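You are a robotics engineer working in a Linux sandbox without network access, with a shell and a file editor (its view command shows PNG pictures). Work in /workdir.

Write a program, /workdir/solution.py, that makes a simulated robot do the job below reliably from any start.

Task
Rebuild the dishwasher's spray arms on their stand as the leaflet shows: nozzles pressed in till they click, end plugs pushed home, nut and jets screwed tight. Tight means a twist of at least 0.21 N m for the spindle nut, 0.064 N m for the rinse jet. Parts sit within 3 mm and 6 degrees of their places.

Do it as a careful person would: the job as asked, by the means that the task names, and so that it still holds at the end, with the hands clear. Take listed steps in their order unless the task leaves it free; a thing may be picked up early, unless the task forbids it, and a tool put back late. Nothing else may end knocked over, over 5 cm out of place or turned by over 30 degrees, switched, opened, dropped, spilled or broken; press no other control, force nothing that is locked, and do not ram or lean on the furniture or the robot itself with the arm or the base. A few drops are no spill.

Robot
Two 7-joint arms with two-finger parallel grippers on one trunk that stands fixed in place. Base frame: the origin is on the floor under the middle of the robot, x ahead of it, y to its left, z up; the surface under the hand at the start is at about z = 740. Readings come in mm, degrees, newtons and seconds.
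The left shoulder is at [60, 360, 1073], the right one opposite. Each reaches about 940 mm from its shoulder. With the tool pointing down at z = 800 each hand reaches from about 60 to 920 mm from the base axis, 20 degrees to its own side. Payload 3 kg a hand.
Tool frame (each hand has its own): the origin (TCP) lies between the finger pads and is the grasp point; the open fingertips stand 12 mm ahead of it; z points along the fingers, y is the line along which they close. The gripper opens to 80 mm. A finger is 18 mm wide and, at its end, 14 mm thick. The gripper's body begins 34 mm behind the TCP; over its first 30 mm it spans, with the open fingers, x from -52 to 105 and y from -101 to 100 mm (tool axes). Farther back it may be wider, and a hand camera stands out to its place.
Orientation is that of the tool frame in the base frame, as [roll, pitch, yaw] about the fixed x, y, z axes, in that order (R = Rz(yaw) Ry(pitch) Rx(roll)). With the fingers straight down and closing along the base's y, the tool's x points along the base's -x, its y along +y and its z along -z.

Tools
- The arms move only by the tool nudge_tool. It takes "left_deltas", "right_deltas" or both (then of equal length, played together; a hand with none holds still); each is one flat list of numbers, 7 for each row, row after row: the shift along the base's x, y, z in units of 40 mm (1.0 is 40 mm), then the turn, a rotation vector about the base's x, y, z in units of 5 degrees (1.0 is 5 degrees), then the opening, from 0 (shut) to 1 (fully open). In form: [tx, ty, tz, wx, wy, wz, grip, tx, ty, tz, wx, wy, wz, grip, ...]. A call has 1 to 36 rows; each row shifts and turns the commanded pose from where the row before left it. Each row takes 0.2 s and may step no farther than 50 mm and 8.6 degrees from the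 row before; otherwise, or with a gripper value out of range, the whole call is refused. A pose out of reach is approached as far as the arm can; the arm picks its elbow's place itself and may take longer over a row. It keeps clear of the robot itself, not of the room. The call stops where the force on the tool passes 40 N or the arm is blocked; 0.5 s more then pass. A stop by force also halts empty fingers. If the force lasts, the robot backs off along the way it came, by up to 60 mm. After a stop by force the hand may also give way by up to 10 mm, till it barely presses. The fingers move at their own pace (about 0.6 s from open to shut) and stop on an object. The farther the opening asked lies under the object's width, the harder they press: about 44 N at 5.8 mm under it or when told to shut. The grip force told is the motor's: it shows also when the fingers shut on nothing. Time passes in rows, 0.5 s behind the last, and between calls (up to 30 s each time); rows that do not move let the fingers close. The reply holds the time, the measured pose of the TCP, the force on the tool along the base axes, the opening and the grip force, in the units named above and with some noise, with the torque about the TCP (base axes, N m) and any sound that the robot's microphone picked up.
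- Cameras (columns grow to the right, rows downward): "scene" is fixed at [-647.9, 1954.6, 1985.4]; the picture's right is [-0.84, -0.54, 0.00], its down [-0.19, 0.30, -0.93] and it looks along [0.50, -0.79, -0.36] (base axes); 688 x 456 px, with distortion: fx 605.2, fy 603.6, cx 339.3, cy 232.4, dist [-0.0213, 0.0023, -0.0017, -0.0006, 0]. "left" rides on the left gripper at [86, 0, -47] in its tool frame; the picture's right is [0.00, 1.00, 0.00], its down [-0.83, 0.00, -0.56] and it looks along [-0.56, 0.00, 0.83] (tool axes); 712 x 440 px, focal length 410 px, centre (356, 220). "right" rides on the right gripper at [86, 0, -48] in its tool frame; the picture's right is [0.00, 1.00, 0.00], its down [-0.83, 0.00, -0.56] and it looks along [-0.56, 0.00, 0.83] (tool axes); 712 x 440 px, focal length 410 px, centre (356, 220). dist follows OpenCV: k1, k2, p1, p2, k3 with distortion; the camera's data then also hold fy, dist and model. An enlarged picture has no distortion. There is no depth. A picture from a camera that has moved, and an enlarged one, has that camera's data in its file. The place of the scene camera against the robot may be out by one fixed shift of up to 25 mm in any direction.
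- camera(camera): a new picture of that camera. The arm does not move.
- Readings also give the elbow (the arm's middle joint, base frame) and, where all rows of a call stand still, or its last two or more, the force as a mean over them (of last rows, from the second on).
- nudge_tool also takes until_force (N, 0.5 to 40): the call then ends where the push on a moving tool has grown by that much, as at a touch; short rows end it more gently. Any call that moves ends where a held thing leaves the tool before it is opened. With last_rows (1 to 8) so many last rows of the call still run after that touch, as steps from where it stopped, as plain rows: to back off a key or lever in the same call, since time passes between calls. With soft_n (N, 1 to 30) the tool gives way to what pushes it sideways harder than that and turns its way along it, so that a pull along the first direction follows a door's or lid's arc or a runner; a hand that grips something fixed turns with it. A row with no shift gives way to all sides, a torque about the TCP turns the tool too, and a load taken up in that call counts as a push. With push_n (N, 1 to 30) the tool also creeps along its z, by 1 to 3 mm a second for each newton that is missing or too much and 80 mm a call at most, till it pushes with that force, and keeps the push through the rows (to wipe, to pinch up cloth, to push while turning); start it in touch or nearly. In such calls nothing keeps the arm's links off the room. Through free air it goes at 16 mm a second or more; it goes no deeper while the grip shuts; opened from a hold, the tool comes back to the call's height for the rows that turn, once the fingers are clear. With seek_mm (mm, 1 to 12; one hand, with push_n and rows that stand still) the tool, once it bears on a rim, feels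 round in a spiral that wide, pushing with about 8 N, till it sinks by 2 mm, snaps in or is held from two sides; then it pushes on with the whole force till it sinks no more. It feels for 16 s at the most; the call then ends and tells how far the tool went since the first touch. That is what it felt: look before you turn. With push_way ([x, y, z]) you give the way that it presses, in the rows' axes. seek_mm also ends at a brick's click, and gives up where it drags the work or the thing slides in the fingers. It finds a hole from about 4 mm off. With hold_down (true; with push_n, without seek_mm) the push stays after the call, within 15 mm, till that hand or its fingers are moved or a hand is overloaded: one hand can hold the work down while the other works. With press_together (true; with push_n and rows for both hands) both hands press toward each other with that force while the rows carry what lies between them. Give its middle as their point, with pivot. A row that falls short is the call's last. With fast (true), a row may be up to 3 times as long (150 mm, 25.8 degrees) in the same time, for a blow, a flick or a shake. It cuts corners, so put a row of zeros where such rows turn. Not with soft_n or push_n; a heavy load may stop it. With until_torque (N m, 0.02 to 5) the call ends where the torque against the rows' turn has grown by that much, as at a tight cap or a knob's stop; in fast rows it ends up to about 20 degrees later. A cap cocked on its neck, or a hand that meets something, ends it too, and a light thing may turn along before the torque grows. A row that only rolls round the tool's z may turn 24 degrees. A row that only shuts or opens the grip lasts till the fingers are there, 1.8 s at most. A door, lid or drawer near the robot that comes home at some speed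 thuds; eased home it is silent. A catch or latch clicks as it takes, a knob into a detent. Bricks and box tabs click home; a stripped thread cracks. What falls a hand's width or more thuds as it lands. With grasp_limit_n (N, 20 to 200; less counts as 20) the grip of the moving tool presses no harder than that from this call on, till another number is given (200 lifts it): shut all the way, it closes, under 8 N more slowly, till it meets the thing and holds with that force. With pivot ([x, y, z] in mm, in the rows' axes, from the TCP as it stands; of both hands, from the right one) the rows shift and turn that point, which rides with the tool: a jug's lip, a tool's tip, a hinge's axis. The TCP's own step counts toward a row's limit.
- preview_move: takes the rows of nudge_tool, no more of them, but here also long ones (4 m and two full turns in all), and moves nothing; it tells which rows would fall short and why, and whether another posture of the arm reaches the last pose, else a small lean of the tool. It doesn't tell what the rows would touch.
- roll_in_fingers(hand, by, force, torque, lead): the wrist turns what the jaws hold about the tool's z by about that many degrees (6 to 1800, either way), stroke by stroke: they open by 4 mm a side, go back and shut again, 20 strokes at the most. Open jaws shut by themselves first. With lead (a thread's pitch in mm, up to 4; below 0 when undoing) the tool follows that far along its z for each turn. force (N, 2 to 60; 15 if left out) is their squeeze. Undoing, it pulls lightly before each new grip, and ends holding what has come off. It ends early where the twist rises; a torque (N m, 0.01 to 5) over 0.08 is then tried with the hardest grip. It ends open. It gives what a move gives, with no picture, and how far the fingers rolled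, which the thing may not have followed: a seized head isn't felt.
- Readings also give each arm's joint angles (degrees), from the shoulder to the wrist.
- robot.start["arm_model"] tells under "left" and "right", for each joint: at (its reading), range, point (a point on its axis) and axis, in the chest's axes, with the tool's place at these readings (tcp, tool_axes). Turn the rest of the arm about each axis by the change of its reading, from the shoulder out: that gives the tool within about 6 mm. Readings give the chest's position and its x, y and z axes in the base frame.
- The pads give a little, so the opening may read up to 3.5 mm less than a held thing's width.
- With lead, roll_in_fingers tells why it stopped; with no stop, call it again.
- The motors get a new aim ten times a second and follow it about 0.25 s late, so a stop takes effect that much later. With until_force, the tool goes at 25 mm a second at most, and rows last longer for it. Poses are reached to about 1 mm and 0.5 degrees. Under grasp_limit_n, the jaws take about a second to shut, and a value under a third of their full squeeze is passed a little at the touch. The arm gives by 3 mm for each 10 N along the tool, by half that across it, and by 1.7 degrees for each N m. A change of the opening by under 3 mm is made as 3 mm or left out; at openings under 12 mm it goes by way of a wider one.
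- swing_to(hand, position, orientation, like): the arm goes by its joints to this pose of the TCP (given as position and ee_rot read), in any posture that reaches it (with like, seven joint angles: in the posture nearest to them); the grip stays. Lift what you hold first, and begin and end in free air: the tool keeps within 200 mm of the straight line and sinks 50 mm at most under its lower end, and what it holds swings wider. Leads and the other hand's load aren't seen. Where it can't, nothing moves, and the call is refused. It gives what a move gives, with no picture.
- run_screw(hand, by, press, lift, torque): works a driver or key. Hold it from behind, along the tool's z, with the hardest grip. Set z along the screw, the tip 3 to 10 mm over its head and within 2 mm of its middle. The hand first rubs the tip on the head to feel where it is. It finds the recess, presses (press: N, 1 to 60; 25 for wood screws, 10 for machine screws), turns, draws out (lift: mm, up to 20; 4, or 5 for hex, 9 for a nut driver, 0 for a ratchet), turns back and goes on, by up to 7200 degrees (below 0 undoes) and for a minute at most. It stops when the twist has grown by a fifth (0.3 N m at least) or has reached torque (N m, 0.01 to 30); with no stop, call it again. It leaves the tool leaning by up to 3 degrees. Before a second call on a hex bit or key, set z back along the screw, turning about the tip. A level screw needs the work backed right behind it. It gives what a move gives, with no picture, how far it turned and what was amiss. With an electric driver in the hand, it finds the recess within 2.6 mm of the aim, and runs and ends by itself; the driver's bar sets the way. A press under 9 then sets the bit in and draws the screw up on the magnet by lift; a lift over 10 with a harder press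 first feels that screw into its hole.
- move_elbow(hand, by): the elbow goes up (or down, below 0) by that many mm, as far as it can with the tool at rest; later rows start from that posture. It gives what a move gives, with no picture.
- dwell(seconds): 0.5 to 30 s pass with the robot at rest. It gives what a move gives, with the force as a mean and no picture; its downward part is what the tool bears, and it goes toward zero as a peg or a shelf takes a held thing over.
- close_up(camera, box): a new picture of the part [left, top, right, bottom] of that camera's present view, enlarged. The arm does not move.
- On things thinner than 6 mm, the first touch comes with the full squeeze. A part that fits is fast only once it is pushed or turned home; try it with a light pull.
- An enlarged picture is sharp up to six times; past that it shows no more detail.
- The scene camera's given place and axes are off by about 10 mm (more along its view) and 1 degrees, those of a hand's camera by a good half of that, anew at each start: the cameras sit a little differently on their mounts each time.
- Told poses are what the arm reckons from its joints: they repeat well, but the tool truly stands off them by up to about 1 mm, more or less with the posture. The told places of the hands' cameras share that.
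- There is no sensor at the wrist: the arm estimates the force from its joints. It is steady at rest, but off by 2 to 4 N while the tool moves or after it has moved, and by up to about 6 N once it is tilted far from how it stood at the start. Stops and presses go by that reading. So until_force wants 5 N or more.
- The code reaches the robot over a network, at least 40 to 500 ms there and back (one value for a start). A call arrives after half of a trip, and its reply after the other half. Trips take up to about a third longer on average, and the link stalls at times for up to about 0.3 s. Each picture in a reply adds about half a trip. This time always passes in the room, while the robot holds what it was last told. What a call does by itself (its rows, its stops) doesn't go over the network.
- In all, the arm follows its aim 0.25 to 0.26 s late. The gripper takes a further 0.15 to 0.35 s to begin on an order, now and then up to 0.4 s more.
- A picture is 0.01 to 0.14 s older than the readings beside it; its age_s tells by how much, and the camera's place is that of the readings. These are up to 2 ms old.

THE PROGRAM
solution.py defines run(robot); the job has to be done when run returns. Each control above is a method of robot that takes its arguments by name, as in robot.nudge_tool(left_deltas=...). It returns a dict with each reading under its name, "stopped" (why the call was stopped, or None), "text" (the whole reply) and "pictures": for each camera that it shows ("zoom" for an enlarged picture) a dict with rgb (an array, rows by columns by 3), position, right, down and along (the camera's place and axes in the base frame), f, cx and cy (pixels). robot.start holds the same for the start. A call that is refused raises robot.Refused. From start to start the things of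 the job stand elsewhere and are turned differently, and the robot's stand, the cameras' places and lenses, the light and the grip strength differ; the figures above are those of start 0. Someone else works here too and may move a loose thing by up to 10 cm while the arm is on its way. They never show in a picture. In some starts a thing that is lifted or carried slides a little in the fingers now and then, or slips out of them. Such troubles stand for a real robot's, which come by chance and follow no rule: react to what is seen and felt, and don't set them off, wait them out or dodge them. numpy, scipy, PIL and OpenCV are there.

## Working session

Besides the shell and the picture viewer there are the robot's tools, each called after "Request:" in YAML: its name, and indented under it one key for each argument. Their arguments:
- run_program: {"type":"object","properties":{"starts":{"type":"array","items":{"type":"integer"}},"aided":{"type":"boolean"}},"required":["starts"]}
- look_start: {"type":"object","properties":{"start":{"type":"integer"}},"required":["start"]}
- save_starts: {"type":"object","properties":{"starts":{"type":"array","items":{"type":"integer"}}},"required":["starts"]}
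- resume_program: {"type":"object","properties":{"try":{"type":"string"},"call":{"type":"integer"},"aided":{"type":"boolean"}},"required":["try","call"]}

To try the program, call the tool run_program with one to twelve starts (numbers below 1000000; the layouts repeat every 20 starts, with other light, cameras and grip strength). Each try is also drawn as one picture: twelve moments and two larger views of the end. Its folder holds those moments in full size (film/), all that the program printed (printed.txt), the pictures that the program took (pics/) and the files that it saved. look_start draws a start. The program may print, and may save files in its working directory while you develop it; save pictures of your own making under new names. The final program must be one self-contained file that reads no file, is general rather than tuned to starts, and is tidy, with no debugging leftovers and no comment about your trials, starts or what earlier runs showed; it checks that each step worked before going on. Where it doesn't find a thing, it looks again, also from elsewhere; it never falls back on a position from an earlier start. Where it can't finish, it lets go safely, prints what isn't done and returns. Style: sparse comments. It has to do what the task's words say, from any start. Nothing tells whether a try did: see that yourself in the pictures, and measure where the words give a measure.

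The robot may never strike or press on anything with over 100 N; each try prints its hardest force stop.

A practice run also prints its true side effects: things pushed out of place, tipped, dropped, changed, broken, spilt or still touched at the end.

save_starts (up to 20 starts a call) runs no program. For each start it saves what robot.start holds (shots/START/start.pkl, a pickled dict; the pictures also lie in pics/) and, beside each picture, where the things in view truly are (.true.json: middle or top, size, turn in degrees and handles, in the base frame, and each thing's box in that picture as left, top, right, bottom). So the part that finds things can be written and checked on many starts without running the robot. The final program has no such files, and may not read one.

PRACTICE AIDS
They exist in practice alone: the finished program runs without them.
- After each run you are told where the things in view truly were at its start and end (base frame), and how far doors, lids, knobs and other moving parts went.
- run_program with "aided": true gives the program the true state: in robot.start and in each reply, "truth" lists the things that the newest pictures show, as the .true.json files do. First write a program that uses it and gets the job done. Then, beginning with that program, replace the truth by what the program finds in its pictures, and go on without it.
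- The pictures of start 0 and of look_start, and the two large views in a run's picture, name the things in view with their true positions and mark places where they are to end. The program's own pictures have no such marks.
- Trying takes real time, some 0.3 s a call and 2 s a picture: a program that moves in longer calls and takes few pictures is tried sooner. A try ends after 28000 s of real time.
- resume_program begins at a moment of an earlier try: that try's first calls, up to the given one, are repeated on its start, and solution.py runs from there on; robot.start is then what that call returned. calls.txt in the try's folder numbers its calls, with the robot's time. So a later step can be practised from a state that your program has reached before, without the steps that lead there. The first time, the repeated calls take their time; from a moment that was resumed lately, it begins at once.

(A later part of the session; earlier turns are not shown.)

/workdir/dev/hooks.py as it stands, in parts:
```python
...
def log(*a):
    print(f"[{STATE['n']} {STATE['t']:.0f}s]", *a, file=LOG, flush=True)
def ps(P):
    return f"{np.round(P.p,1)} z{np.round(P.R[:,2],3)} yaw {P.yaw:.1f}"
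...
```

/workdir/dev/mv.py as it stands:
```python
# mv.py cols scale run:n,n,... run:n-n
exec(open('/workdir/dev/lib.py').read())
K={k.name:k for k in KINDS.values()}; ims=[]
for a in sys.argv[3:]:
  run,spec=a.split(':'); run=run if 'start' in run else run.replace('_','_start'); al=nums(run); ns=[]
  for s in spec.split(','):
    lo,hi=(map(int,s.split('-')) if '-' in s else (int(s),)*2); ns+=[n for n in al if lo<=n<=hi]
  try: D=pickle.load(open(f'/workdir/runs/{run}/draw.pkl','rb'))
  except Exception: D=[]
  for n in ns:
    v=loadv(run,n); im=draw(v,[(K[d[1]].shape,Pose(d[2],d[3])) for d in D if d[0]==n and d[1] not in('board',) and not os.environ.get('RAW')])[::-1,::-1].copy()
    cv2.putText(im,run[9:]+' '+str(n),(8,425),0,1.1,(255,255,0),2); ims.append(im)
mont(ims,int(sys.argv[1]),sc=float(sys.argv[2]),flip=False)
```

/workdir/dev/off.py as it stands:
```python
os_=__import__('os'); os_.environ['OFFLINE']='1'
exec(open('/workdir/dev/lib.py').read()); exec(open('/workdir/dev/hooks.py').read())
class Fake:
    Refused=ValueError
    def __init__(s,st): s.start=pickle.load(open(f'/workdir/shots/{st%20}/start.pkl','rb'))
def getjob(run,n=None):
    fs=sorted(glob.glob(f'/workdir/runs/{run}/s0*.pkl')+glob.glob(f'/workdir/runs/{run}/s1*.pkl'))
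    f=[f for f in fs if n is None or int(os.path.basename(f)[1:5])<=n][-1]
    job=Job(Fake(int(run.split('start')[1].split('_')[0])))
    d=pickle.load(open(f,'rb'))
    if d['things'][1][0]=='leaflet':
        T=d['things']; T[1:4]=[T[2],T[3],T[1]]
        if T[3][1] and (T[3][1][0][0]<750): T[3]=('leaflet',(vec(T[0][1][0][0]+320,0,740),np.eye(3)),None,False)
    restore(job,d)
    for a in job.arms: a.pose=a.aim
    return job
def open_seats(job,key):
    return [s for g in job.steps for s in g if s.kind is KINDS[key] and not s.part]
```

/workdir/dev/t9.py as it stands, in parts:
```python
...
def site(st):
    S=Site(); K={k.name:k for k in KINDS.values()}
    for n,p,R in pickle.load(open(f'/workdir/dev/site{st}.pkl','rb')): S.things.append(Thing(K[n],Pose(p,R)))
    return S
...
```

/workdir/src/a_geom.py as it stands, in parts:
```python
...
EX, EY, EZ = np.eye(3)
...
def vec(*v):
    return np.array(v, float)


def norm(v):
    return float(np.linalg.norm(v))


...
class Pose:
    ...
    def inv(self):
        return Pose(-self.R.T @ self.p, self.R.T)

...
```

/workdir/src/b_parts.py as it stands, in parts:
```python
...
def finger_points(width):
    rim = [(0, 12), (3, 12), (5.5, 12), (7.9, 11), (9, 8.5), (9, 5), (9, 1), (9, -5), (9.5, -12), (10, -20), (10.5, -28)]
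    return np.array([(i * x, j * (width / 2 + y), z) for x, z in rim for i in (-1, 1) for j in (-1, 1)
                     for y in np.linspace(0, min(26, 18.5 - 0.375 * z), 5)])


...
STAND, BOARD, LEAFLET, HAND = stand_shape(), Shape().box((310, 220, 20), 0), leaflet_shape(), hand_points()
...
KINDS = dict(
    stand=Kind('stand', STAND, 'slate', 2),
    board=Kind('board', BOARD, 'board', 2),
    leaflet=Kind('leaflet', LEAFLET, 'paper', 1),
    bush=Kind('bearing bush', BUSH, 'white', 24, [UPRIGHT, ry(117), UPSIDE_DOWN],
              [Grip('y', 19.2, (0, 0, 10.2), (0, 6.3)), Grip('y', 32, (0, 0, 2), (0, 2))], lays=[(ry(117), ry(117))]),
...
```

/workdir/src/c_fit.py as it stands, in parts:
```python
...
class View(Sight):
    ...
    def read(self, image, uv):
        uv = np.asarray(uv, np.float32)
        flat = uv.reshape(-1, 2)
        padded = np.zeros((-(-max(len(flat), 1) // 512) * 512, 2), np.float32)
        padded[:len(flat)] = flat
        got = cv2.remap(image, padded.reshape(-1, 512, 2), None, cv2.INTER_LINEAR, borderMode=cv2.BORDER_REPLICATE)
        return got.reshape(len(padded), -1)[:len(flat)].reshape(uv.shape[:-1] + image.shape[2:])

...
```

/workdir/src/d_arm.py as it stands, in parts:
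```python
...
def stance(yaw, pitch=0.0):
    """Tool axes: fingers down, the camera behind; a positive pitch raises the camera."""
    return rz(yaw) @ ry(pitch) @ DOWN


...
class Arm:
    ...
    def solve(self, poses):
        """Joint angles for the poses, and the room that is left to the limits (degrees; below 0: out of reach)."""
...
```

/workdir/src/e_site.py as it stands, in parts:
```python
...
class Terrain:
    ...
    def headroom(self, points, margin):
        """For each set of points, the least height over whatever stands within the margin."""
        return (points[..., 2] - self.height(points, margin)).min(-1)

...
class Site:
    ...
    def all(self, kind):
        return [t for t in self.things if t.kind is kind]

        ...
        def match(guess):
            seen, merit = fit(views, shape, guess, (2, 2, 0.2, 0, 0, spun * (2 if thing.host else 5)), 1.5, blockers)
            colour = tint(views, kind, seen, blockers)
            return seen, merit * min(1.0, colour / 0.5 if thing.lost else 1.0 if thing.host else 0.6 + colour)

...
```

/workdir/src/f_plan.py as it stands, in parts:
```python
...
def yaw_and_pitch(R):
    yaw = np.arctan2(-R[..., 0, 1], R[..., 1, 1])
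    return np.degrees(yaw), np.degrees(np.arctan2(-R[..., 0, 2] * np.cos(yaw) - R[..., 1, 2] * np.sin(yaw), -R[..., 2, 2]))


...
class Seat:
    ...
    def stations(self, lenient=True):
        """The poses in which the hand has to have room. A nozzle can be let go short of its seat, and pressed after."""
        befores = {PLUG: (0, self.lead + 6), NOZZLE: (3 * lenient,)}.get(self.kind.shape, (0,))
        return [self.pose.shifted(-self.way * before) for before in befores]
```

```bash
cd /workdir; W=220 dev/lg 027_start5 100 | grep -v "sight.*board\|hyp" | head -60
```

```text
[100 220s]   . nudge_tool {'left_deltas': 9, 'until_force': 7} [672.8, -124.0, 854.8] [-179.9, -7.2, 68.3] F[-0.8, 2.0, -2.6] T[-0.38, -0.01, 0.16] w36.0 g31.0 q[30, 64, 20, 52, -26, 70, -62]
[100 220s] advance 67 7 False 65.8 [-0.8  2.  -2.6] False
[101 224s]   . nudge_tool {'left_deltas': 18, 'until_force': 7} [672.9, -123.1, 803.4] [-179.9, -7.2, 68.3] F[-0.2, 1.1, -2.3] T[-0.29, 0.11, 0.19] w36.0 g30.8 q[30, 69, 19, 50, -27, 67, -62]
[101 224s] advance 14 7 False 14.4 [-0.2  1.1 -2.3] False
[102 228s]   . nudge_tool {'left_deltas': 13, 'until_force': 7} [673.0, -123.6, 788.6] [-179.9, -7.3, 68.5] F[0.0, -0.3, -2.5] T[-0.08, 0.03, 0.26] w36.0 g30.9 q[31, 71, 19, 49, -27, 66, -62] stopped in row 13 (left hand
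[102 228s] advance -5 7 True -0.3 [ 0.  -0.3 -2.5] False
[106 232s] sight 106 stand [0. 0. 0. 0. 0. 0.] None
[106 232s] inspect 106 wash arm [-0.1  -0.11 -0.08 -0.03 -0.12 -0.26] -0.1 0.72
[106 232s] TRUTH [('spray arm stand', [685.0, -92.0, 793.0], -111.0, 0), ('steel wash arm', [685.0, -92.0, 788.0], -112.0, 0), ('steel rinse arm', [634.0, -470.0, 768.0], -99.0, 0), ('arm end plug', [711.0, 186.0, 775.0]
[106 232s] plan blue nozzle left 9.0 RELAY [508.06 108.44 748.51] [-123.    0.] [535.    0.  748.5] [-30.   0.] [-7.67 -0.6   3.6 ] 21.2 3.0
[107 232s]   . preview_move {'left_deltas': 16} every row is in reach
[108 232s]   . preview_move {'left_deltas': 19} every row is in reach
[110 249s] sight 110 blue nozzle [-0.2  -0.64 -0.01  0.   -0.   -1.61] 0.72
[111 249s] sight 111 blue nozzle [-0.02  0.01  0.01 -0.    0.    0.22] 0.74
[116 258s]   . nudge_tool {'left_deltas': 7, 'until_force': 9} [501.4, 105.9, 754.0] [-179.9, 0.1, 55.5] F[-0.4, 0.3, -0.1] T[-0.19, -0.1, 0.12] w26.9 g0.1 q[7, 33, 19, 131, -30, 20, -73]
[121 265s] grip blue nozzle 20.3 21.2 [ 0.26  0.58 -0.07 -0.17 -0.25  0.07]
[125 276s]   . nudge_tool {'left_deltas': 15, 'until_force': 5} [537.4, -5.6, 754.0] [-179.8, 0.0, 150.1] F[-1.9, 0.3, 0.0] T[-0.19, -0.28, 0.16] w20.3 g31.0 q[32, 40, 5, 113, -7, 27, 12] stopped in row 11 (left hand): t
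[125 276s] laid [ 0.41 -0.3  -0.3  -0.17  0.1   0.1 ] [-1.9  0.3  0. ]
[128 280s] plan blue nozzle left 6.7 final [535.    0.  748.5] [-120.   37.] [715.36 -16.08 792.08] [-127.  -52.] [-7.24  0.   14.21] 17.0 7.0
[129 280s]   . preview_move {'left_deltas': 23} every row is in reach
[130 280s]   . preview_move {'left_deltas': 24} every row is in reach
[132 290s] sight 132 blue nozzle [-2.58  1.27 -0.   -0.    0.    0.27] 0.71
[133 290s] sight 133 blue nozzle [-0.07  0.   -0.   -0.   -0.    0.11] 0.74
[138 299s]   . nudge_tool {'left_deltas': 6, 'until_force': 9} [525.9, -11.3, 755.7] [-179.8, -37.6, 60.4] F[0.4, 0.6, -0.1] T[-0.23, -0.19, 0.32] w31.1 g0.0 q[43, 45, 4, 102, -48, 57, -38]
[141 303s] grip blue nozzle 15.7 17.0 [ 0.18  0.18 -0.04  0.11 -0.42  0.08]
[144 311s] sight 144 stand [ 0.02 -0.36  0.03  0.   -0.    0.11] 0.81
[146 313s] load 146 blue nozzle [ 0.24  0.02  0.32 -0.   -0.   -0.  ] 0.72 15.7
[147 313s] sight 147 stand [-0.11 -0.07  0.03 -0.   -0.   -0.03] 0.8
[147 313s] sight 147 wash arm [-0.14  0.1   0.01  0.    0.   -0.06] 0.85
[148 313s] mouth 148 wash arm [0.12 0.22 0.17 0.   0.   0.  ] 0.91
[148 313s] TROUBLE the grasp on the blue nozzle leaves no room at its place
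[153 328s]   . nudge_tool {'left_deltas': 15, 'until_force': 5} [525.3, -10.5, 755.1] [180.0, -37.4, 60.3] F[-1.3, 0.7, 1.9] T[-0.37, -0.28, -0.05] w15.7 g30.8 q[41, 45, 7, 102, -50, 58, -37] stopped in row 12 (left hand
[153 328s] laid [-0.02  0.58 -0.64 -0.09  0.05 -0.08] [-1.3  0.7  1.9]
[157 338s] plan blue nozzle left 6.2 final [532.35   1.27 748.49] [-120.   38.] [715.22 -16.17 792.3 ] [-127.  -52.] [ 7.24 -0.   14.21] 17.0 7.0
[158 338s]   . preview_move {'left_deltas': 5} every row is in reach
[159 338s]   . preview_move {'left_deltas': 24} every row is in reach
[161 343s] sight 161 blue nozzle [ 1.68 -0.33 -0.    0.   -0.    0.4 ] 0.71
[162 343s] sight 162 blue nozzle [ 0.    0.03  0.    0.    0.   -0.55] 0.75
[164 348s]   . nudge_tool {'left_deltas': 7, 'until_force': 9} [527.0, -11.2, 755.2] [-179.9, -37.5, 60.4] F[0.3, -1.4, 1.8] T[-0.12, 0.07, 0.22] w30.4 g0.0 q[40, 45, 7, 102, -50, 58, -37]
[168 354s] grip blue nozzle 15.4 17.0 [ 0.23  0.26  0.06 -0.03 -0.26  0.09]
[171 362s] sight 171 stand [ 0.01  0.22 -0.01  0.   -0.   -0.  ] 0.81
[173 364s] load 173 blue nozzle [ 0.16 -0.05  0.22  0.   -0.   -0.  ] 0.77 15.4
[174 364s] sight 174 stand [ 0.16 -0.09 -0.   -0.    0.    0.  ] 0.8
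[174 364s] sight 174 wash arm [ 0.01  0.11 -0.03 -0.    0.    0.  ] 0.84
[175 364s] mouth 175 wash arm [-0.03 -0.11  0.01  0.    0.    0.  ] 0.92
[175 364s] TROUBLE the grasp on the blue nozzle leaves no room at its place
[180 380s]   . nudge_tool {'left_deltas': 15, 'until_force': 5} [527.2, -11.9, 755.7] [-180.0, -37.6, 60.3] F[0.4, 0.2, 2.2] T[-0.34, 0.08, 0.26] w15.4 g31.0 q[38, 46, 10, 102, -52, 60, -36] stopped in row 11 (left hand)
[180 380s] laid [ 0.23 -0.54 -0.04  0.09 -0.05  0.07] [0.4 0.2 2.2]
[184 389s] plan blue nozzle left 6.2 final [534.03   0.97 748.49] [-120.   37.] [715.37 -16.04 792.28] [-127.  -52.] [-7.24  0.   14.21] 17.0 7.0
[185 389s]   . preview_move {'left_deltas': 5} every row is in reach
[186 389s]   . preview_move {'left_deltas': 24} every row is in reach
[188 395s] sight 188 blue nozzle [-0.8   0.08  0.    0.   -0.    0.49] 0.72
[189 395s] sight 189 blue nozzle [-0.06  0.02  0.02 -0.   -0.   -0.13] 0.74
[194 404s]   . nudge_tool {'left_deltas': 7, 'until_force': 9} [525.9, -11.2, 755.5] [179.7, -37.4, 60.5] F[1.0, 0.6, 2.5] T[-0.44, 0.04, 0.15] w31.5 g0.0 q[38, 45, 10, 102, -52, 59, -35]
[196 407s] grip blue nozzle 15.4 17.0 [0.01 0.2  0.15 0.08 0.14 0.04]
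[199 415s] sight 199 stand [ 0.01 -0.01  0.02 -0.    0.    0.01] 0.81
[201 418s] load 201 blue nozzle [ 0.07 -0.07  0.1  -0.    0.   -0.  ] 0.77 15.4
[202 418s] sight 202 stand [ 0.01 -0.03  0.01 -0.    0.   -0.01] 0.81
[202 418s] sight 202 wash arm [ 0.08  0.16 -0.01 -0.    0.    0.01] 0.85
[203 418s] mouth 203 wash arm [-0.01 -0.06  0.04  0.    0.    0.  ] 0.92
```

```bash
cd /workdir; cat > /tmp/d2.py <<'EOF'
exec(open('/workdir/dev/off.py').read())
job=getjob('027_start5',128)
thing=min([t for t in job.site.all(KINDS['blue'])],key=lambda t:norm(t.pose.p-vec(535,0,748)))
plan=job.planner.plan(thing,open_seats(job,'blue')); arm=plan.arm; seat=plan.seat
thing.held=True
terrain=job.site.terrain()
for st in seat.stations():
    pose=st@(seat.pose.inv()@plan.goal)@plan.grasp
    print(ps(pose),yaw_and_pitch(pose.R),terrain.headroom(pose(finger_points(15.7)),0)+2,terrain.headroom(pose(HAND),1),arm.solve([pose]))
    pt=st(thing.shape.middle)
    for y in (-135,-127,-120,-105):
        S=stance(y,-52.5); print(y,arm.solve([Pose(pt-8*S[:,2]+6*EZ,S)]),(pt-8*S[:,2]+6*EZ))
EOF
python3 /tmp/d2.py
```

```text
[719.7 -10.3 809.3] z[-0.47 -0.64 -0.61] yaw 53.2 (np.float64(-126.7557880353587), np.float64(-52.43972725232343)) 6.245777199355075 18.427452382377396 (array([[  13.52,   84.82,   14.78,   26.02,   33.83,   90.08, -115.66]]), array([-6.98]))
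-135 (array([[   8.9 ,   83.44,   29.18,   30.88,   16.3 ,   91.79, -118.13]]), array([-99.])) [719.85 -11.59 809.45]
-127 (array([[  13.19,   84.9 ,   16.28,   26.07,   32.33,   90.03, -115.54]]), array([-6.93])) [719.18 -11.01 809.45]
-120 (array([[  11.58,   70.59,   13.02,   52.24,   39.95,   75.91, -119.19]]), array([19.24])) [718.53 -10.58 809.45]
-105 (array([[   8.89,   60.5 ,   16.15,   72.64,   47.92,   56.92, -118.7 ]]), array([36.08])) [717.    -9.95 809.45]
```

```bash
cd /workdir; W=200 dev/lg 027_start22 135 | grep -v "sight.*board\|preview_move" | awk '{n=substr($1,2)+0} n<=182' | head -70
```

```text
[135 253s] sight 135 blue nozzle [ 0.42 -0.21 -0.06  0.    0.   -0.4 ] 0.68
[138 259s]   . nudge_tool {'left_deltas': 7, 'until_force': 9} [583.5, 385.9, 775.1] [179.9, -37.5, -119.9] F[-2.6, 0.6, 2.3] T[0.07, -0.21, 0.15] w30.7 g0.1 q[-3, 38, -9, 110, 37, 65, 23]
[143 265s] grip blue nozzle 16.0 17.0 [ 0.92 -0.2  -0.5  -0.43  0.06 -0.  ]
[146 274s] sight 146 stand [-1.86 -2.52 -0.01  0.    0.   -1.6 ] 0.6
[148 276s]    hyp [-0.3  -0.28 -0.44 -0.    0.    0.  ] 0.57
[148 276s]    hyp [-0.63 -0.41 -0.38 -0.    0.    0.  ] 0.58
[148 276s] load 148 blue nozzle [-0.3  -0.28 -0.44 -0.    0.    0.  ] 0.57 15.7
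[149 276s] sight 149 stand [ 0.03  0.07 -0.02  0.    0.    0.02] 0.5
[149 276s] sight 149 wash arm [ 1.7   3.52 -0.01 -0.    0.    1.9 ] 0.6
[150 276s] mouth 150 wash arm [-0.12 -0.39 -0.08  0.    0.    0.  ] 0.68
[155 283s] over [-0.31  0.43  0.08  0.13  0.05 -0.11] [-2.  -0.3 -2.4]
[156 285s]   . nudge_tool {'left_deltas': 8, 'until_force': 8} [724.0, -85.3, 812.2] [-179.8, 52.3, 69.5] F[-2.2, -0.2, 0.1] T[0.02, -0.23, 0.09] w15.7 g26.4 q[12, 74, 25, 50, 32, 63, -107] stopped in
[156 285s] advance 1 8 True 6.8 [-2.2 -0.2  0.1] False
[157 288s]   . nudge_tool {'left_deltas': 11, 'until_force': 24} [724.0, -87.1, 809.7] [179.5, 52.7, 68.8] F[1.0, -0.5, -0.6] T[-0.05, 0.05, -0.26] w15.7 g26.0 q[12, 75, 26, 49, 32, 62, -108] stopped 
[157 288s] advance -9 24 True 4.3 [ 1.  -0.5 -0.6] False
[161 292s] sight 161 wash arm [ 0.26 -1.04 -0.15 -0.    0.    0.61] 0.48
[162 292s]    hyp [-0.03  0.02 -0.53 -0.08  0.03  0.  ] 0.2
[162 292s]    hyp [ 0.03 -0.02  3.2  -0.02  0.1   0.  ] 0.24
[162 292s]    hyp [ -0.9    0.49   1.76  -9.88 -19.16  -0.19] 0.31
[162 292s]    hyp [  1.92   1.05   4.63 -10.32  17.11  -0.07] 0.21
[162 292s]    hyp [ 1.48  0.67  4.85 -8.09 11.2  -0.17] 0.23
[162 292s]    hyp [ -0.97  -0.05   1.56  -2.   -21.55   0.37] 0.25
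[162 292s] inspect 162 blue nozzle [ 0.03 -0.02  3.2  -0.02  0.1   0.  ] 3.2 0.24
[164 299s] sight 164 stand [ 2.25  2.61  0.02  0.   -0.    1.45] 0.67
[165 299s] sight 165 wash arm [-0.81 -2.01  0.04  0.   -0.   -2.18] 0.56
[166 299s]    hyp [-0.25  0.09 -1.72 -0.1  -0.18 -0.  ] 0.09
[166 299s]    hyp [0.03 0.02 8.5  0.01 0.   0.  ] 0.06
[166 299s]    hyp [-0.61 -1.01  4.23 11.35 -6.74  0.02] 0.15
[166 299s]    hyp [-0.17 -1.22  3.26 14.86 -2.14  0.26] 0.15
[166 299s]    hyp [ -1.53  -0.92   5.74   7.26 -11.75  -0.05] 0.15
[166 299s]    hyp [-0.52 -0.84  5.91  6.9  -4.2   0.01] 0.14
[166 299s] inspect 166 blue nozzle [-0.25  0.09 -1.72 -0.1  -0.18 -0.  ] -1.7 0.09
[168 307s] sight 168 stand [ 0.23 -0.01 -0.11  0.   -0.    0.06] 0.66
[169 307s] sight 169 wash arm [-0.3  -0.26  0.05  0.    0.    0.01] 0.58
[170 307s]    hyp [ 0.03  0.1  -1.47 -0.09 -0.02  0.  ] 0.08
[170 307s]    hyp [-0.15  0.02  8.55 -0.11 -0.13  0.  ] 0.09
[170 307s]    hyp [  0.66   1.07   4.24 -12.09   7.37   0.04] 0.1
[170 307s]    hyp [  0.62   1.35   3.26 -17.85  10.29  -0.  ] 0.1
[170 307s]    hyp [  0.08   1.11   3.6  -13.63   0.16   0.02] 0.13
[170 307s]    hyp [ 1.42  0.87  5.85 -7.1  12.03 -0.02] 0.09
[170 307s] inspect 170 blue nozzle [-0.15  0.02  8.55 -0.11 -0.13  0.  ] 8.5 0.09
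[172 310s] sight 172 stand [ 0.6  -0.41  0.05  0.    0.    0.  ] 0.69
[173 310s] sight 173 wash arm [-0.61  0.61  0.04  0.   -0.   -0.06] 0.51
[174 310s]    hyp [ 0.04 -0.24 -1.56  0.33 -0.02 -0.  ] 0.13
[174 310s]    hyp [-0.04  0.15  8.55  0.01 -0.08 -0.  ] 0.12
[174 310s]    hyp [-1.25 -1.74  4.93 17.94 -9.35 -0.16] 0.25
[174 310s]    hyp [ 0.74  0.46  2.4  -7.3  11.68 -0.06] 0.12
[174 310s]    hyp [-0.8  -1.7   6.1  12.32 -7.49  0.04] 0.25
[174 310s]    hyp [ 1.09 -0.09  1.77 -0.11 21.41 -0.02] 0.13
[174 310s] inspect 174 blue nozzle [-0.8  -1.7   6.1  12.32 -7.49  0.04] 6.1 0.25
[174 310s] TROUBLE the blue nozzle is not in its place
[176 314s] plan blue nozzle left 8.6 RELAY [499.21 162.35 748.46] [178.  -7.] [580.   375.   768.52] [180.  -7.] [4.35 5.67 3.6 ] 21.2 3.0
[180 327s] sight 180 red nozzle [-0.05 -0.35 -0.02  0.   -0.    0.94] 0.58
[180 327s] sight 180 blue nozzle [ 0.9  -0.53 -0.03 -0.    0.   -4.33] 0.57
[181 327s] sight 181 blue nozzle [ 0.17 -0.13 -0.13  0.    0.    2.79] 0.7
  File "solution.py", line 2133, in run
    for seats in job.steps: job.do_step(seats)
  File "solution.py", line 2029, in do_step
    self.fit_one([seat for seat in seats if not seat.part])
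  File "solution.py", line 2008, in fit_one
    plan = self.approach(thing, seats)
  File "solution.py", line 1588, in approach
    plan = self.plan(thing, seats)
  File "solution.py", line 1551, in plan
    plan = self.planner.plan(thing, seats)
  File "solution.py", line 1273, in plan
    raise Trouble(f'found no way to take the {thing.name}')
<run_path>.Trouble: found no way to take the red nozzle
```

```bash
cd /workdir; python3 dev/mv.py 4 0.55 027_22:146,148,149,150,161,162,164,166,168,170,172,174; grep -a "^\[15[5-9] " runs/027_start22/log.txt | cut -c1-420; grep -a "mount" runs/027_start*/log.txt | cut -c1-200
```

```text
[155 283s]   . nudge_tool {'left_deltas': 3} [722.7, -85.6, 815.5] [-179.8, 52.3, 69.5] F[-2.0, -0.3, -2.4] T[-0.16, -0.11, 0.03] w15.7 g25.9 q[12, 74, 25, 51, 32, 62, -108] head pan, tilt: [-2.0, 46.3]
[155 283s] over [-0.31  0.43  0.08  0.13  0.05 -0.11] [-2.  -0.3 -2.4]
[156 285s]   . nudge_tool {'left_deltas': 8, 'until_force': 8} [724.0, -85.3, 812.2] [-179.8, 52.3, 69.5] F[-2.2, -0.2, 0.1] T[0.02, -0.23, 0.09] w15.7 g26.4 q[12, 74, 25, 50, 32, 63, -107] head pan, tilt: [-2.0, 46.3] stopped in row 7 (left hand): the force on the tool changed by as much as was asked; the commanded pose now lies on the row's line, as far along as the tool got
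[156 285s] advance 1 8 True 6.8 [-2.2 -0.2  0.1] False
[157 288s]   . nudge_tool {'left_deltas': 11, 'until_force': 24} [724.0, -87.1, 809.7] [179.5, 52.7, 68.8] F[1.0, -0.5, -0.6] T[-0.05, 0.05, -0.26] w15.7 g26.0 q[12, 75, 26, 49, 32, 62, -108] head pan, tilt: [-2.0, 46.3] stopped in row 11 (left hand): the force on the tool changed by as much as was asked; the commanded pose now lies on the row's line, as far along as the tool got
[157 288s] advance -9 24 True 4.3 [ 1.  -0.5 -0.6] False
[158 289s]   . nudge_tool {'left_deltas': 2} [722.6, -86.3, 809.8] [179.9, 52.3, 69.1] F[-1.8, 0.4, -0.2] T[-0.14, -0.12, -0.07] w15.7 g25.8 q[12, 74, 26, 50, 32, 62, -108] head pan, tilt: [-2.0, 46.3]
[159 290s]   . nudge_tool {'left_deltas': 2} [722.6, -86.3, 809.8] [179.9, 52.3, 69.1] F[-0.9, 0.8, -1.1] T[-0.11, -0.11, -0.09] w22.7 g0.1 q[12, 74, 26, 50, 32, 62, -108] head pan, tilt: [-2.0, 46.3]
runs/027_start16/log.txt:[22 41s] mount right [ 4.49  5.22 -5.55  0.13  0.27  0.07] [446.3 -13.6 739.4] z[ 0. -0.  1.] yaw 15.2 0.6857981277160143
runs/027_start16/log.txt:[42 78s] mount left [-0.58 -5.29 -8.45 -0.03  0.13  0.1 ] [446.3 -13.8 739.9] z[-0. -0.  1.] yaw 15.7 0.5441286561651647
runs/027_start18/log.txt:[22 37s] mount right [-7.23  1.75  2.82  0.1   0.18 -0.3 ] [552.4 -30.4 740. ] z[-0.  0.  1.] yaw 73.5 0.538349868442564
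runs/027_start18/log.txt:[42 73s] mount left [-3.27 -3.91  4.36  0.08 -0.27  0.34] [552.4 -30.7 739.3] z[-0. -0.  1.] yaw 73.1 0.6295398448531593
runs/027_start19/log.txt:[22 46s] mount right [-0.48 -4.67  2.74 -0.27  0.58  0.2 ] [430.5 -75.  740. ] z[-0. -0.  1.] yaw 17.9 0.4287871550524714
runs/027_start19/log.txt:[42 87s] mount left [ 3.6   2.15 -6.68 -0.09 -0.13 -0.35] [430.8 -74.8 739.9] z[-0. -0.  1.] yaw 17.4 0.6390639045921713
runs/027_start20/log.txt:[22 40s] mount right [-12.76   4.46  13.47  -0.25  -0.16   0.24] [547.  -84.3 739.5] z[-0.  0.  1.] yaw 84.9 0.572516488853612
runs/027_start20/log.txt:[42 79s] mount left [-1.93  9.62 -1.85 -0.25  0.08 -0.38] [546.8 -84.8 739.8] z[-0. -0.  1.] yaw 84.8 0.5688928023456165
runs/027_start21/log.txt:[22 40s] mount right [ -0.17   2.17 -10.11   0.01  -0.08   0.78] [583.1 -45.9 740.1] z[-0.  0.  1.] yaw 141.5 0.5510970554942421
runs/027_start21/log.txt:[42 79s] mount left [-3.55 -0.03  2.1  -0.5  -0.43  0.47] [582.9 -45.7 740.2] z[ 0. -0.  1.] yaw 141.5 0.46634535830463325
runs/027_start22/log.txt:[22 36s] mount right [ 4.16 -3.01 -8.29 -0.06 -0.77  0.07] [673.5 -87.4 739.7] z[ 0. -0.  1.] yaw 174.0 0.5504418025866865
runs/027_start22/log.txt:[42 73s] mount left [-0.12 -1.92  3.96 -0.17 -0.74 -0.35] [673.2 -87.8 739.5] z[-0. -0.  1.] yaw 174.1 0.683472187342762
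runs/027_start24/log.txt:[22 38s] mount right [-11.17  -4.84  10.7    0.15  -0.05  -0.09] [634.5  44.3 740. ] z[-0.  0.  1.] yaw 10.2 0.6384706784138434
runs/027_start24/log.txt:[42 73s] mount left [-6.64  0.35  5.06 -0.14  0.44 -0.2 ] [635.3  44.2 740.7] z[-0.  0.  1.] yaw 10.3 0.5657384501873968
runs/027_start27/log.txt:[22 38s] mount right [ 1.31  1.77 -0.73 -0.7  -0.01 -0.13] [581.7 -94.9 740. ] z[ 0. -0.  1.] yaw 167.0 0.4953177969270861
runs/027_start27/log.txt:[42 76s] mount left [  0.41  -0.89 -11.23  -0.33   0.    -0.84] [581.8 -94.7 739.8] z[ 0. -0.  1.] yaw 167.0 0.5585408246163794
runs/027_start3/log.txt:[22 37s] mount right [-9.26 -5.81 14.49 -0.08 -0.1  -0.86] [484.5  77.1 739.8] z[-0.  0.  1.] yaw 81.2 0.5620023518430408
runs/027_start3/log.txt:[42 73s] mount left [-8.43 -0.64  8.65 -0.05  0.28 -0.62] [484.3  77.  739.1] z[-0.  0.  1.] yaw 81.3 0.49453352606862516
runs/027_start30/log.txt:[22 40s] mount right [  6.66  -4.41 -12.03  -0.05   0.15   0.7 ] [550.2  97.6 740. ] z[0. 0. 1.] yaw 52.0 0.6626016097313253
runs/027_start30/log.txt:[42 81s] mount left [ 0.55  0.49 -2.62  0.58  0.23  0.65] [549.6  97.3 739.5] z[0. 0. 1.] yaw 51.9 0.48367119154859756
runs/027_start5/log.txt:[22 42s] mount right [ 2.56 -2.44 -5.97 -0.25 -0.25 -0.26] [685.3 -92.  740. ] z[-0.  0.  1.] yaw 68.8 0.6485387192191799
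runs/027_start5/log.txt:[42 85s] mount left [-9.05 -0.77  5.67  0.45 -0.09 -0.12] [685.  -92.2 740. ] z[-0. -0.  1.] yaw 68.6 0.4825835108228306
runs/027_start6/log.txt:[22 44s] mount right [-1.08  2.18 -4.36 -0.19  0.71 -0.06] [595.3 -26.  739.6] z[0. 0. 1.] yaw 8.6 0.5363879737767933
runs/027_start6/log.txt:[42 87s] mount left [ 3.01  1.89 -6.25 -0.05  0.13 -0.17] [594.4 -26.  739.3] z[0. 0. 1.] yaw 8.7 0.5462442340978061
```

View /tmp/m.png

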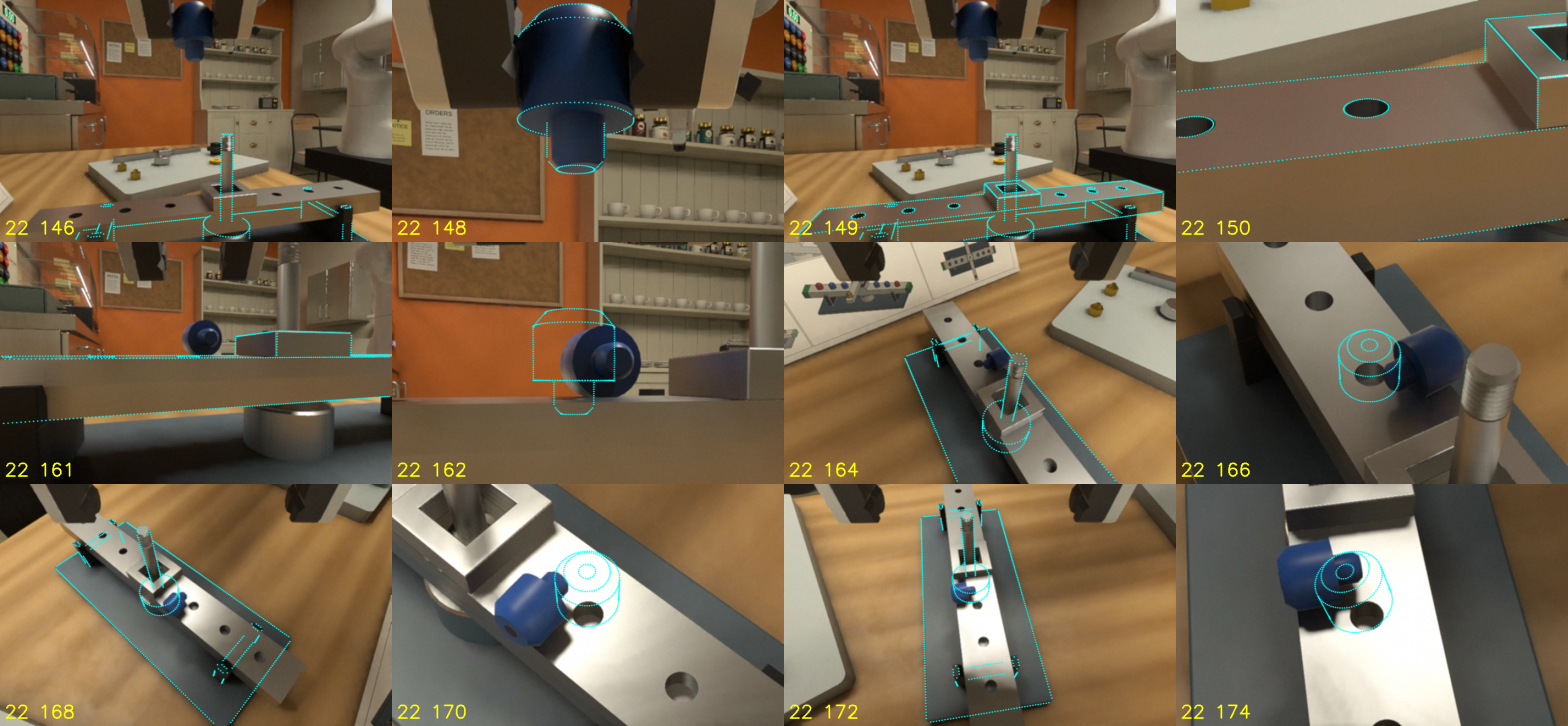

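```bash
cd /workdir; cat > dev/nz.py <<'EOF'
import sys,re,glob,numpy as np
for run in sys.argv[1:]:
    L=open(f'/workdir/runs/{run}/log.txt',errors='ignore').read().split('\n'); cur=None; out=[]
    for l in L:
        m=re.match(r'\[(\d+) \d+s\] (.*)',l)
        if not m: continue
        n,t=int(m[1]),m[2]
        if t.startswith('plan '):
            g=re.findall(r'\[([^\]]*)\]',t); nm=t.split()[2]
            plan=(nm,t.split()[3][0],g[3].split()[1]) if nm in('nozzle','jet') and 'final' in t else None
        if t.startswith('mouth') and plan: mouth=n
        if t.startswith('over') and plan: cur=[f'{mouth} {plan[0][0]} {plan[1]} p{plan[2]:>5}']; out.append(cur)
        if t.startswith('advance') and cur is not None and plan: a=t.split(); cur.append(f"{a[4]}{'T' if a[3]=='True' else ''}{'c' if a[-1]=='True' else ''}")
        if t.startswith('inspect') and cur is not None and plan: cur.append('see '+' '.join(t.split(']')[1].split()[:2])); cur=None
    for c in out: print(run,*c)
EOF
python3 dev/nz.py $(cd runs; ls -d 026* 027*) > /tmp/nz.txt; grep " n . p *-[345]" /tmp/nz.txt; echo; grep " n " /tmp/nz.txt | grep -v " n . p *-[345]" | grep -v "c see"; echo; grep -c " n " /tmp/nz.txt
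```

```text
026_start11 156 n l p -52. 5.8T 0.3c see 0.6 0.72
026_start11 212 n l p -45. 6.0T 3.7T see 3.8 0.72
026_start11 407 n l p -45. 6.3T 2.8T see 3.2 0.51
026_start12 142 n l p -52. 4.8T -0.2Tc see 0.1 0.72
026_start12 198 n r p -53. 5.3T -0.5Tc see 1.6 0.48
026_start12 288 n r p -45. 6.0T 2.2T see 2.5 0.67
026_start12 409 n l p -45. 6.4T -0.4Tc see 0.2 0.75
026_start14 274 n l p -45. 6.3T -0.1c see 0.1 0.75
026_start15 273 n l p -45. 5.5T -0.6c see 0.1 0.7
026_start16 140 n r p -52. 5.7T 0.6Tc see 0.8 0.71
026_start16 190 n l p -52. 6.2T 0.6Tc see 0.2 0.73
026_start17 272 n r p -53. 5.8T 0.5Tc see 0.6 0.66
026_start17 323 n r p -45. 4.6T -0.9c see 0.1 0.69
026_start17 392 n l p -45. 5.7T 1.2Tc see 1.2 0.75
026_start18 278 n l p -45. 5.3T 0.1Tc see 0.1 0.71
026_start19 149 n l p -52. 5.8T 0.0Tc see 0.3 0.73
026_start19 256 n l p -45. 6.7T 6.6T 3.2 -1.1c see -0.3 0.73
026_start19 351 n r p -45. 6.9T 1.0Tc see 1.4 0.72
026_start3 188 n l p -52. 5.9T 0.3Tc see 0.3 0.76
026_start3 333 n l p -45. 5.8T 0.2Tc see 0.5 0.73
026_start8 216 n l p -52. 5.9T 0.2c see 0.4 0.71
026_start8 320 n r p -37. 8.6T 8.4T 4.7T 2.1Tc see 1.8 0.65
026_start8 454 n l p -45. 5.8T -0.4Tc see -0.0 0.75
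026_start9 174 n r p -52. 6.0T 0.3Tc see 0.6 0.74
026_start9 232 n l p -52. 6.5T 0.2c see 0.4 0.69
026_start9 266 n l p -53. 5.8T 0.2c see 0.4 0.75
026_start9 320 n r p -45. 5.7T -0.6Tc see -0.1 0.77
027_start16 142 n r p -53. 5.9T 0.2Tc see 0.5 0.71
027_start16 197 n l p -52. 5.8T -0.0Tc see -0.2 0.67
027_start16 276 n l p -53. 6.0T 0.5Tc see 0.4 0.63
027_start18 272 n l p -45. 5.5T -1.2c see 0.1 0.7
027_start19 166 n l p -53. 5.8T -0.1Tc see -0.7 0.66
027_start19 246 n l p -45. 5.6T 0.1Tc see 0.3 0.72
027_start20 127 n r p -52. 5.1T 0.4Tc see 0.4 0.78
027_start20 279 n r p -45. 7.2T 6.9T 3.8T 0.8Tc see -0.4 0.46
027_start20 332 n l p -52. 6.2T 0.3Tc see 0.5 0.73
027_start21 140 n l p -52. 5.8T 0.0Tc see 0.1 0.77
027_start21 196 n r p -53. 5.8T -0.3Tc see -0.0 0.7
027_start22 150 n l p -52. 6.8T 4.3T see 3.2 0.24
027_start22 380 n l p -52. 5.3 0.1c see 0.7 0.74
027_start22 436 n r p -45. 5.4 -0.5c see 0.0 0.66
027_start22 485 n r p -45. 4.8T -0.6c see -0.2 0.71
027_start24 144 n l p -53. 5.9T -0.1c see -0.5 0.68
027_start24 304 n r p -38. 5.5T -0.3c see 0.6 0.73
027_start24 355 n l p -45. 4.8T -0.3c see 0.3 0.73
027_start27 354 n l p -45. 5.2T -1.4c see 0.1 0.73
027_start3 140 n l p -53. 5.5T -0.1Tc see 0.1 0.77
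027_start3 286 n l p -45. 5.7T -0.0Tc see 0.4 0.71
027_start30 330 n r p -53. 5.6T 0.7Tc see 0.9 0.77
027_start30 416 n l p -45. 5.8T 1.1T see -1.8 0.31
027_start30 493 n l p -45. 4.5T -0.5c see 0.1 0.67
027_start6 273 n l p -45. 4.6T -0.8c see -0.2 0.76

027_start22 270 n l p  -7. 15.0T 14.8T 14.9T 15.0T 14.9T 14.2T 13.7T 3.7T see 2.0 0.18

126
```

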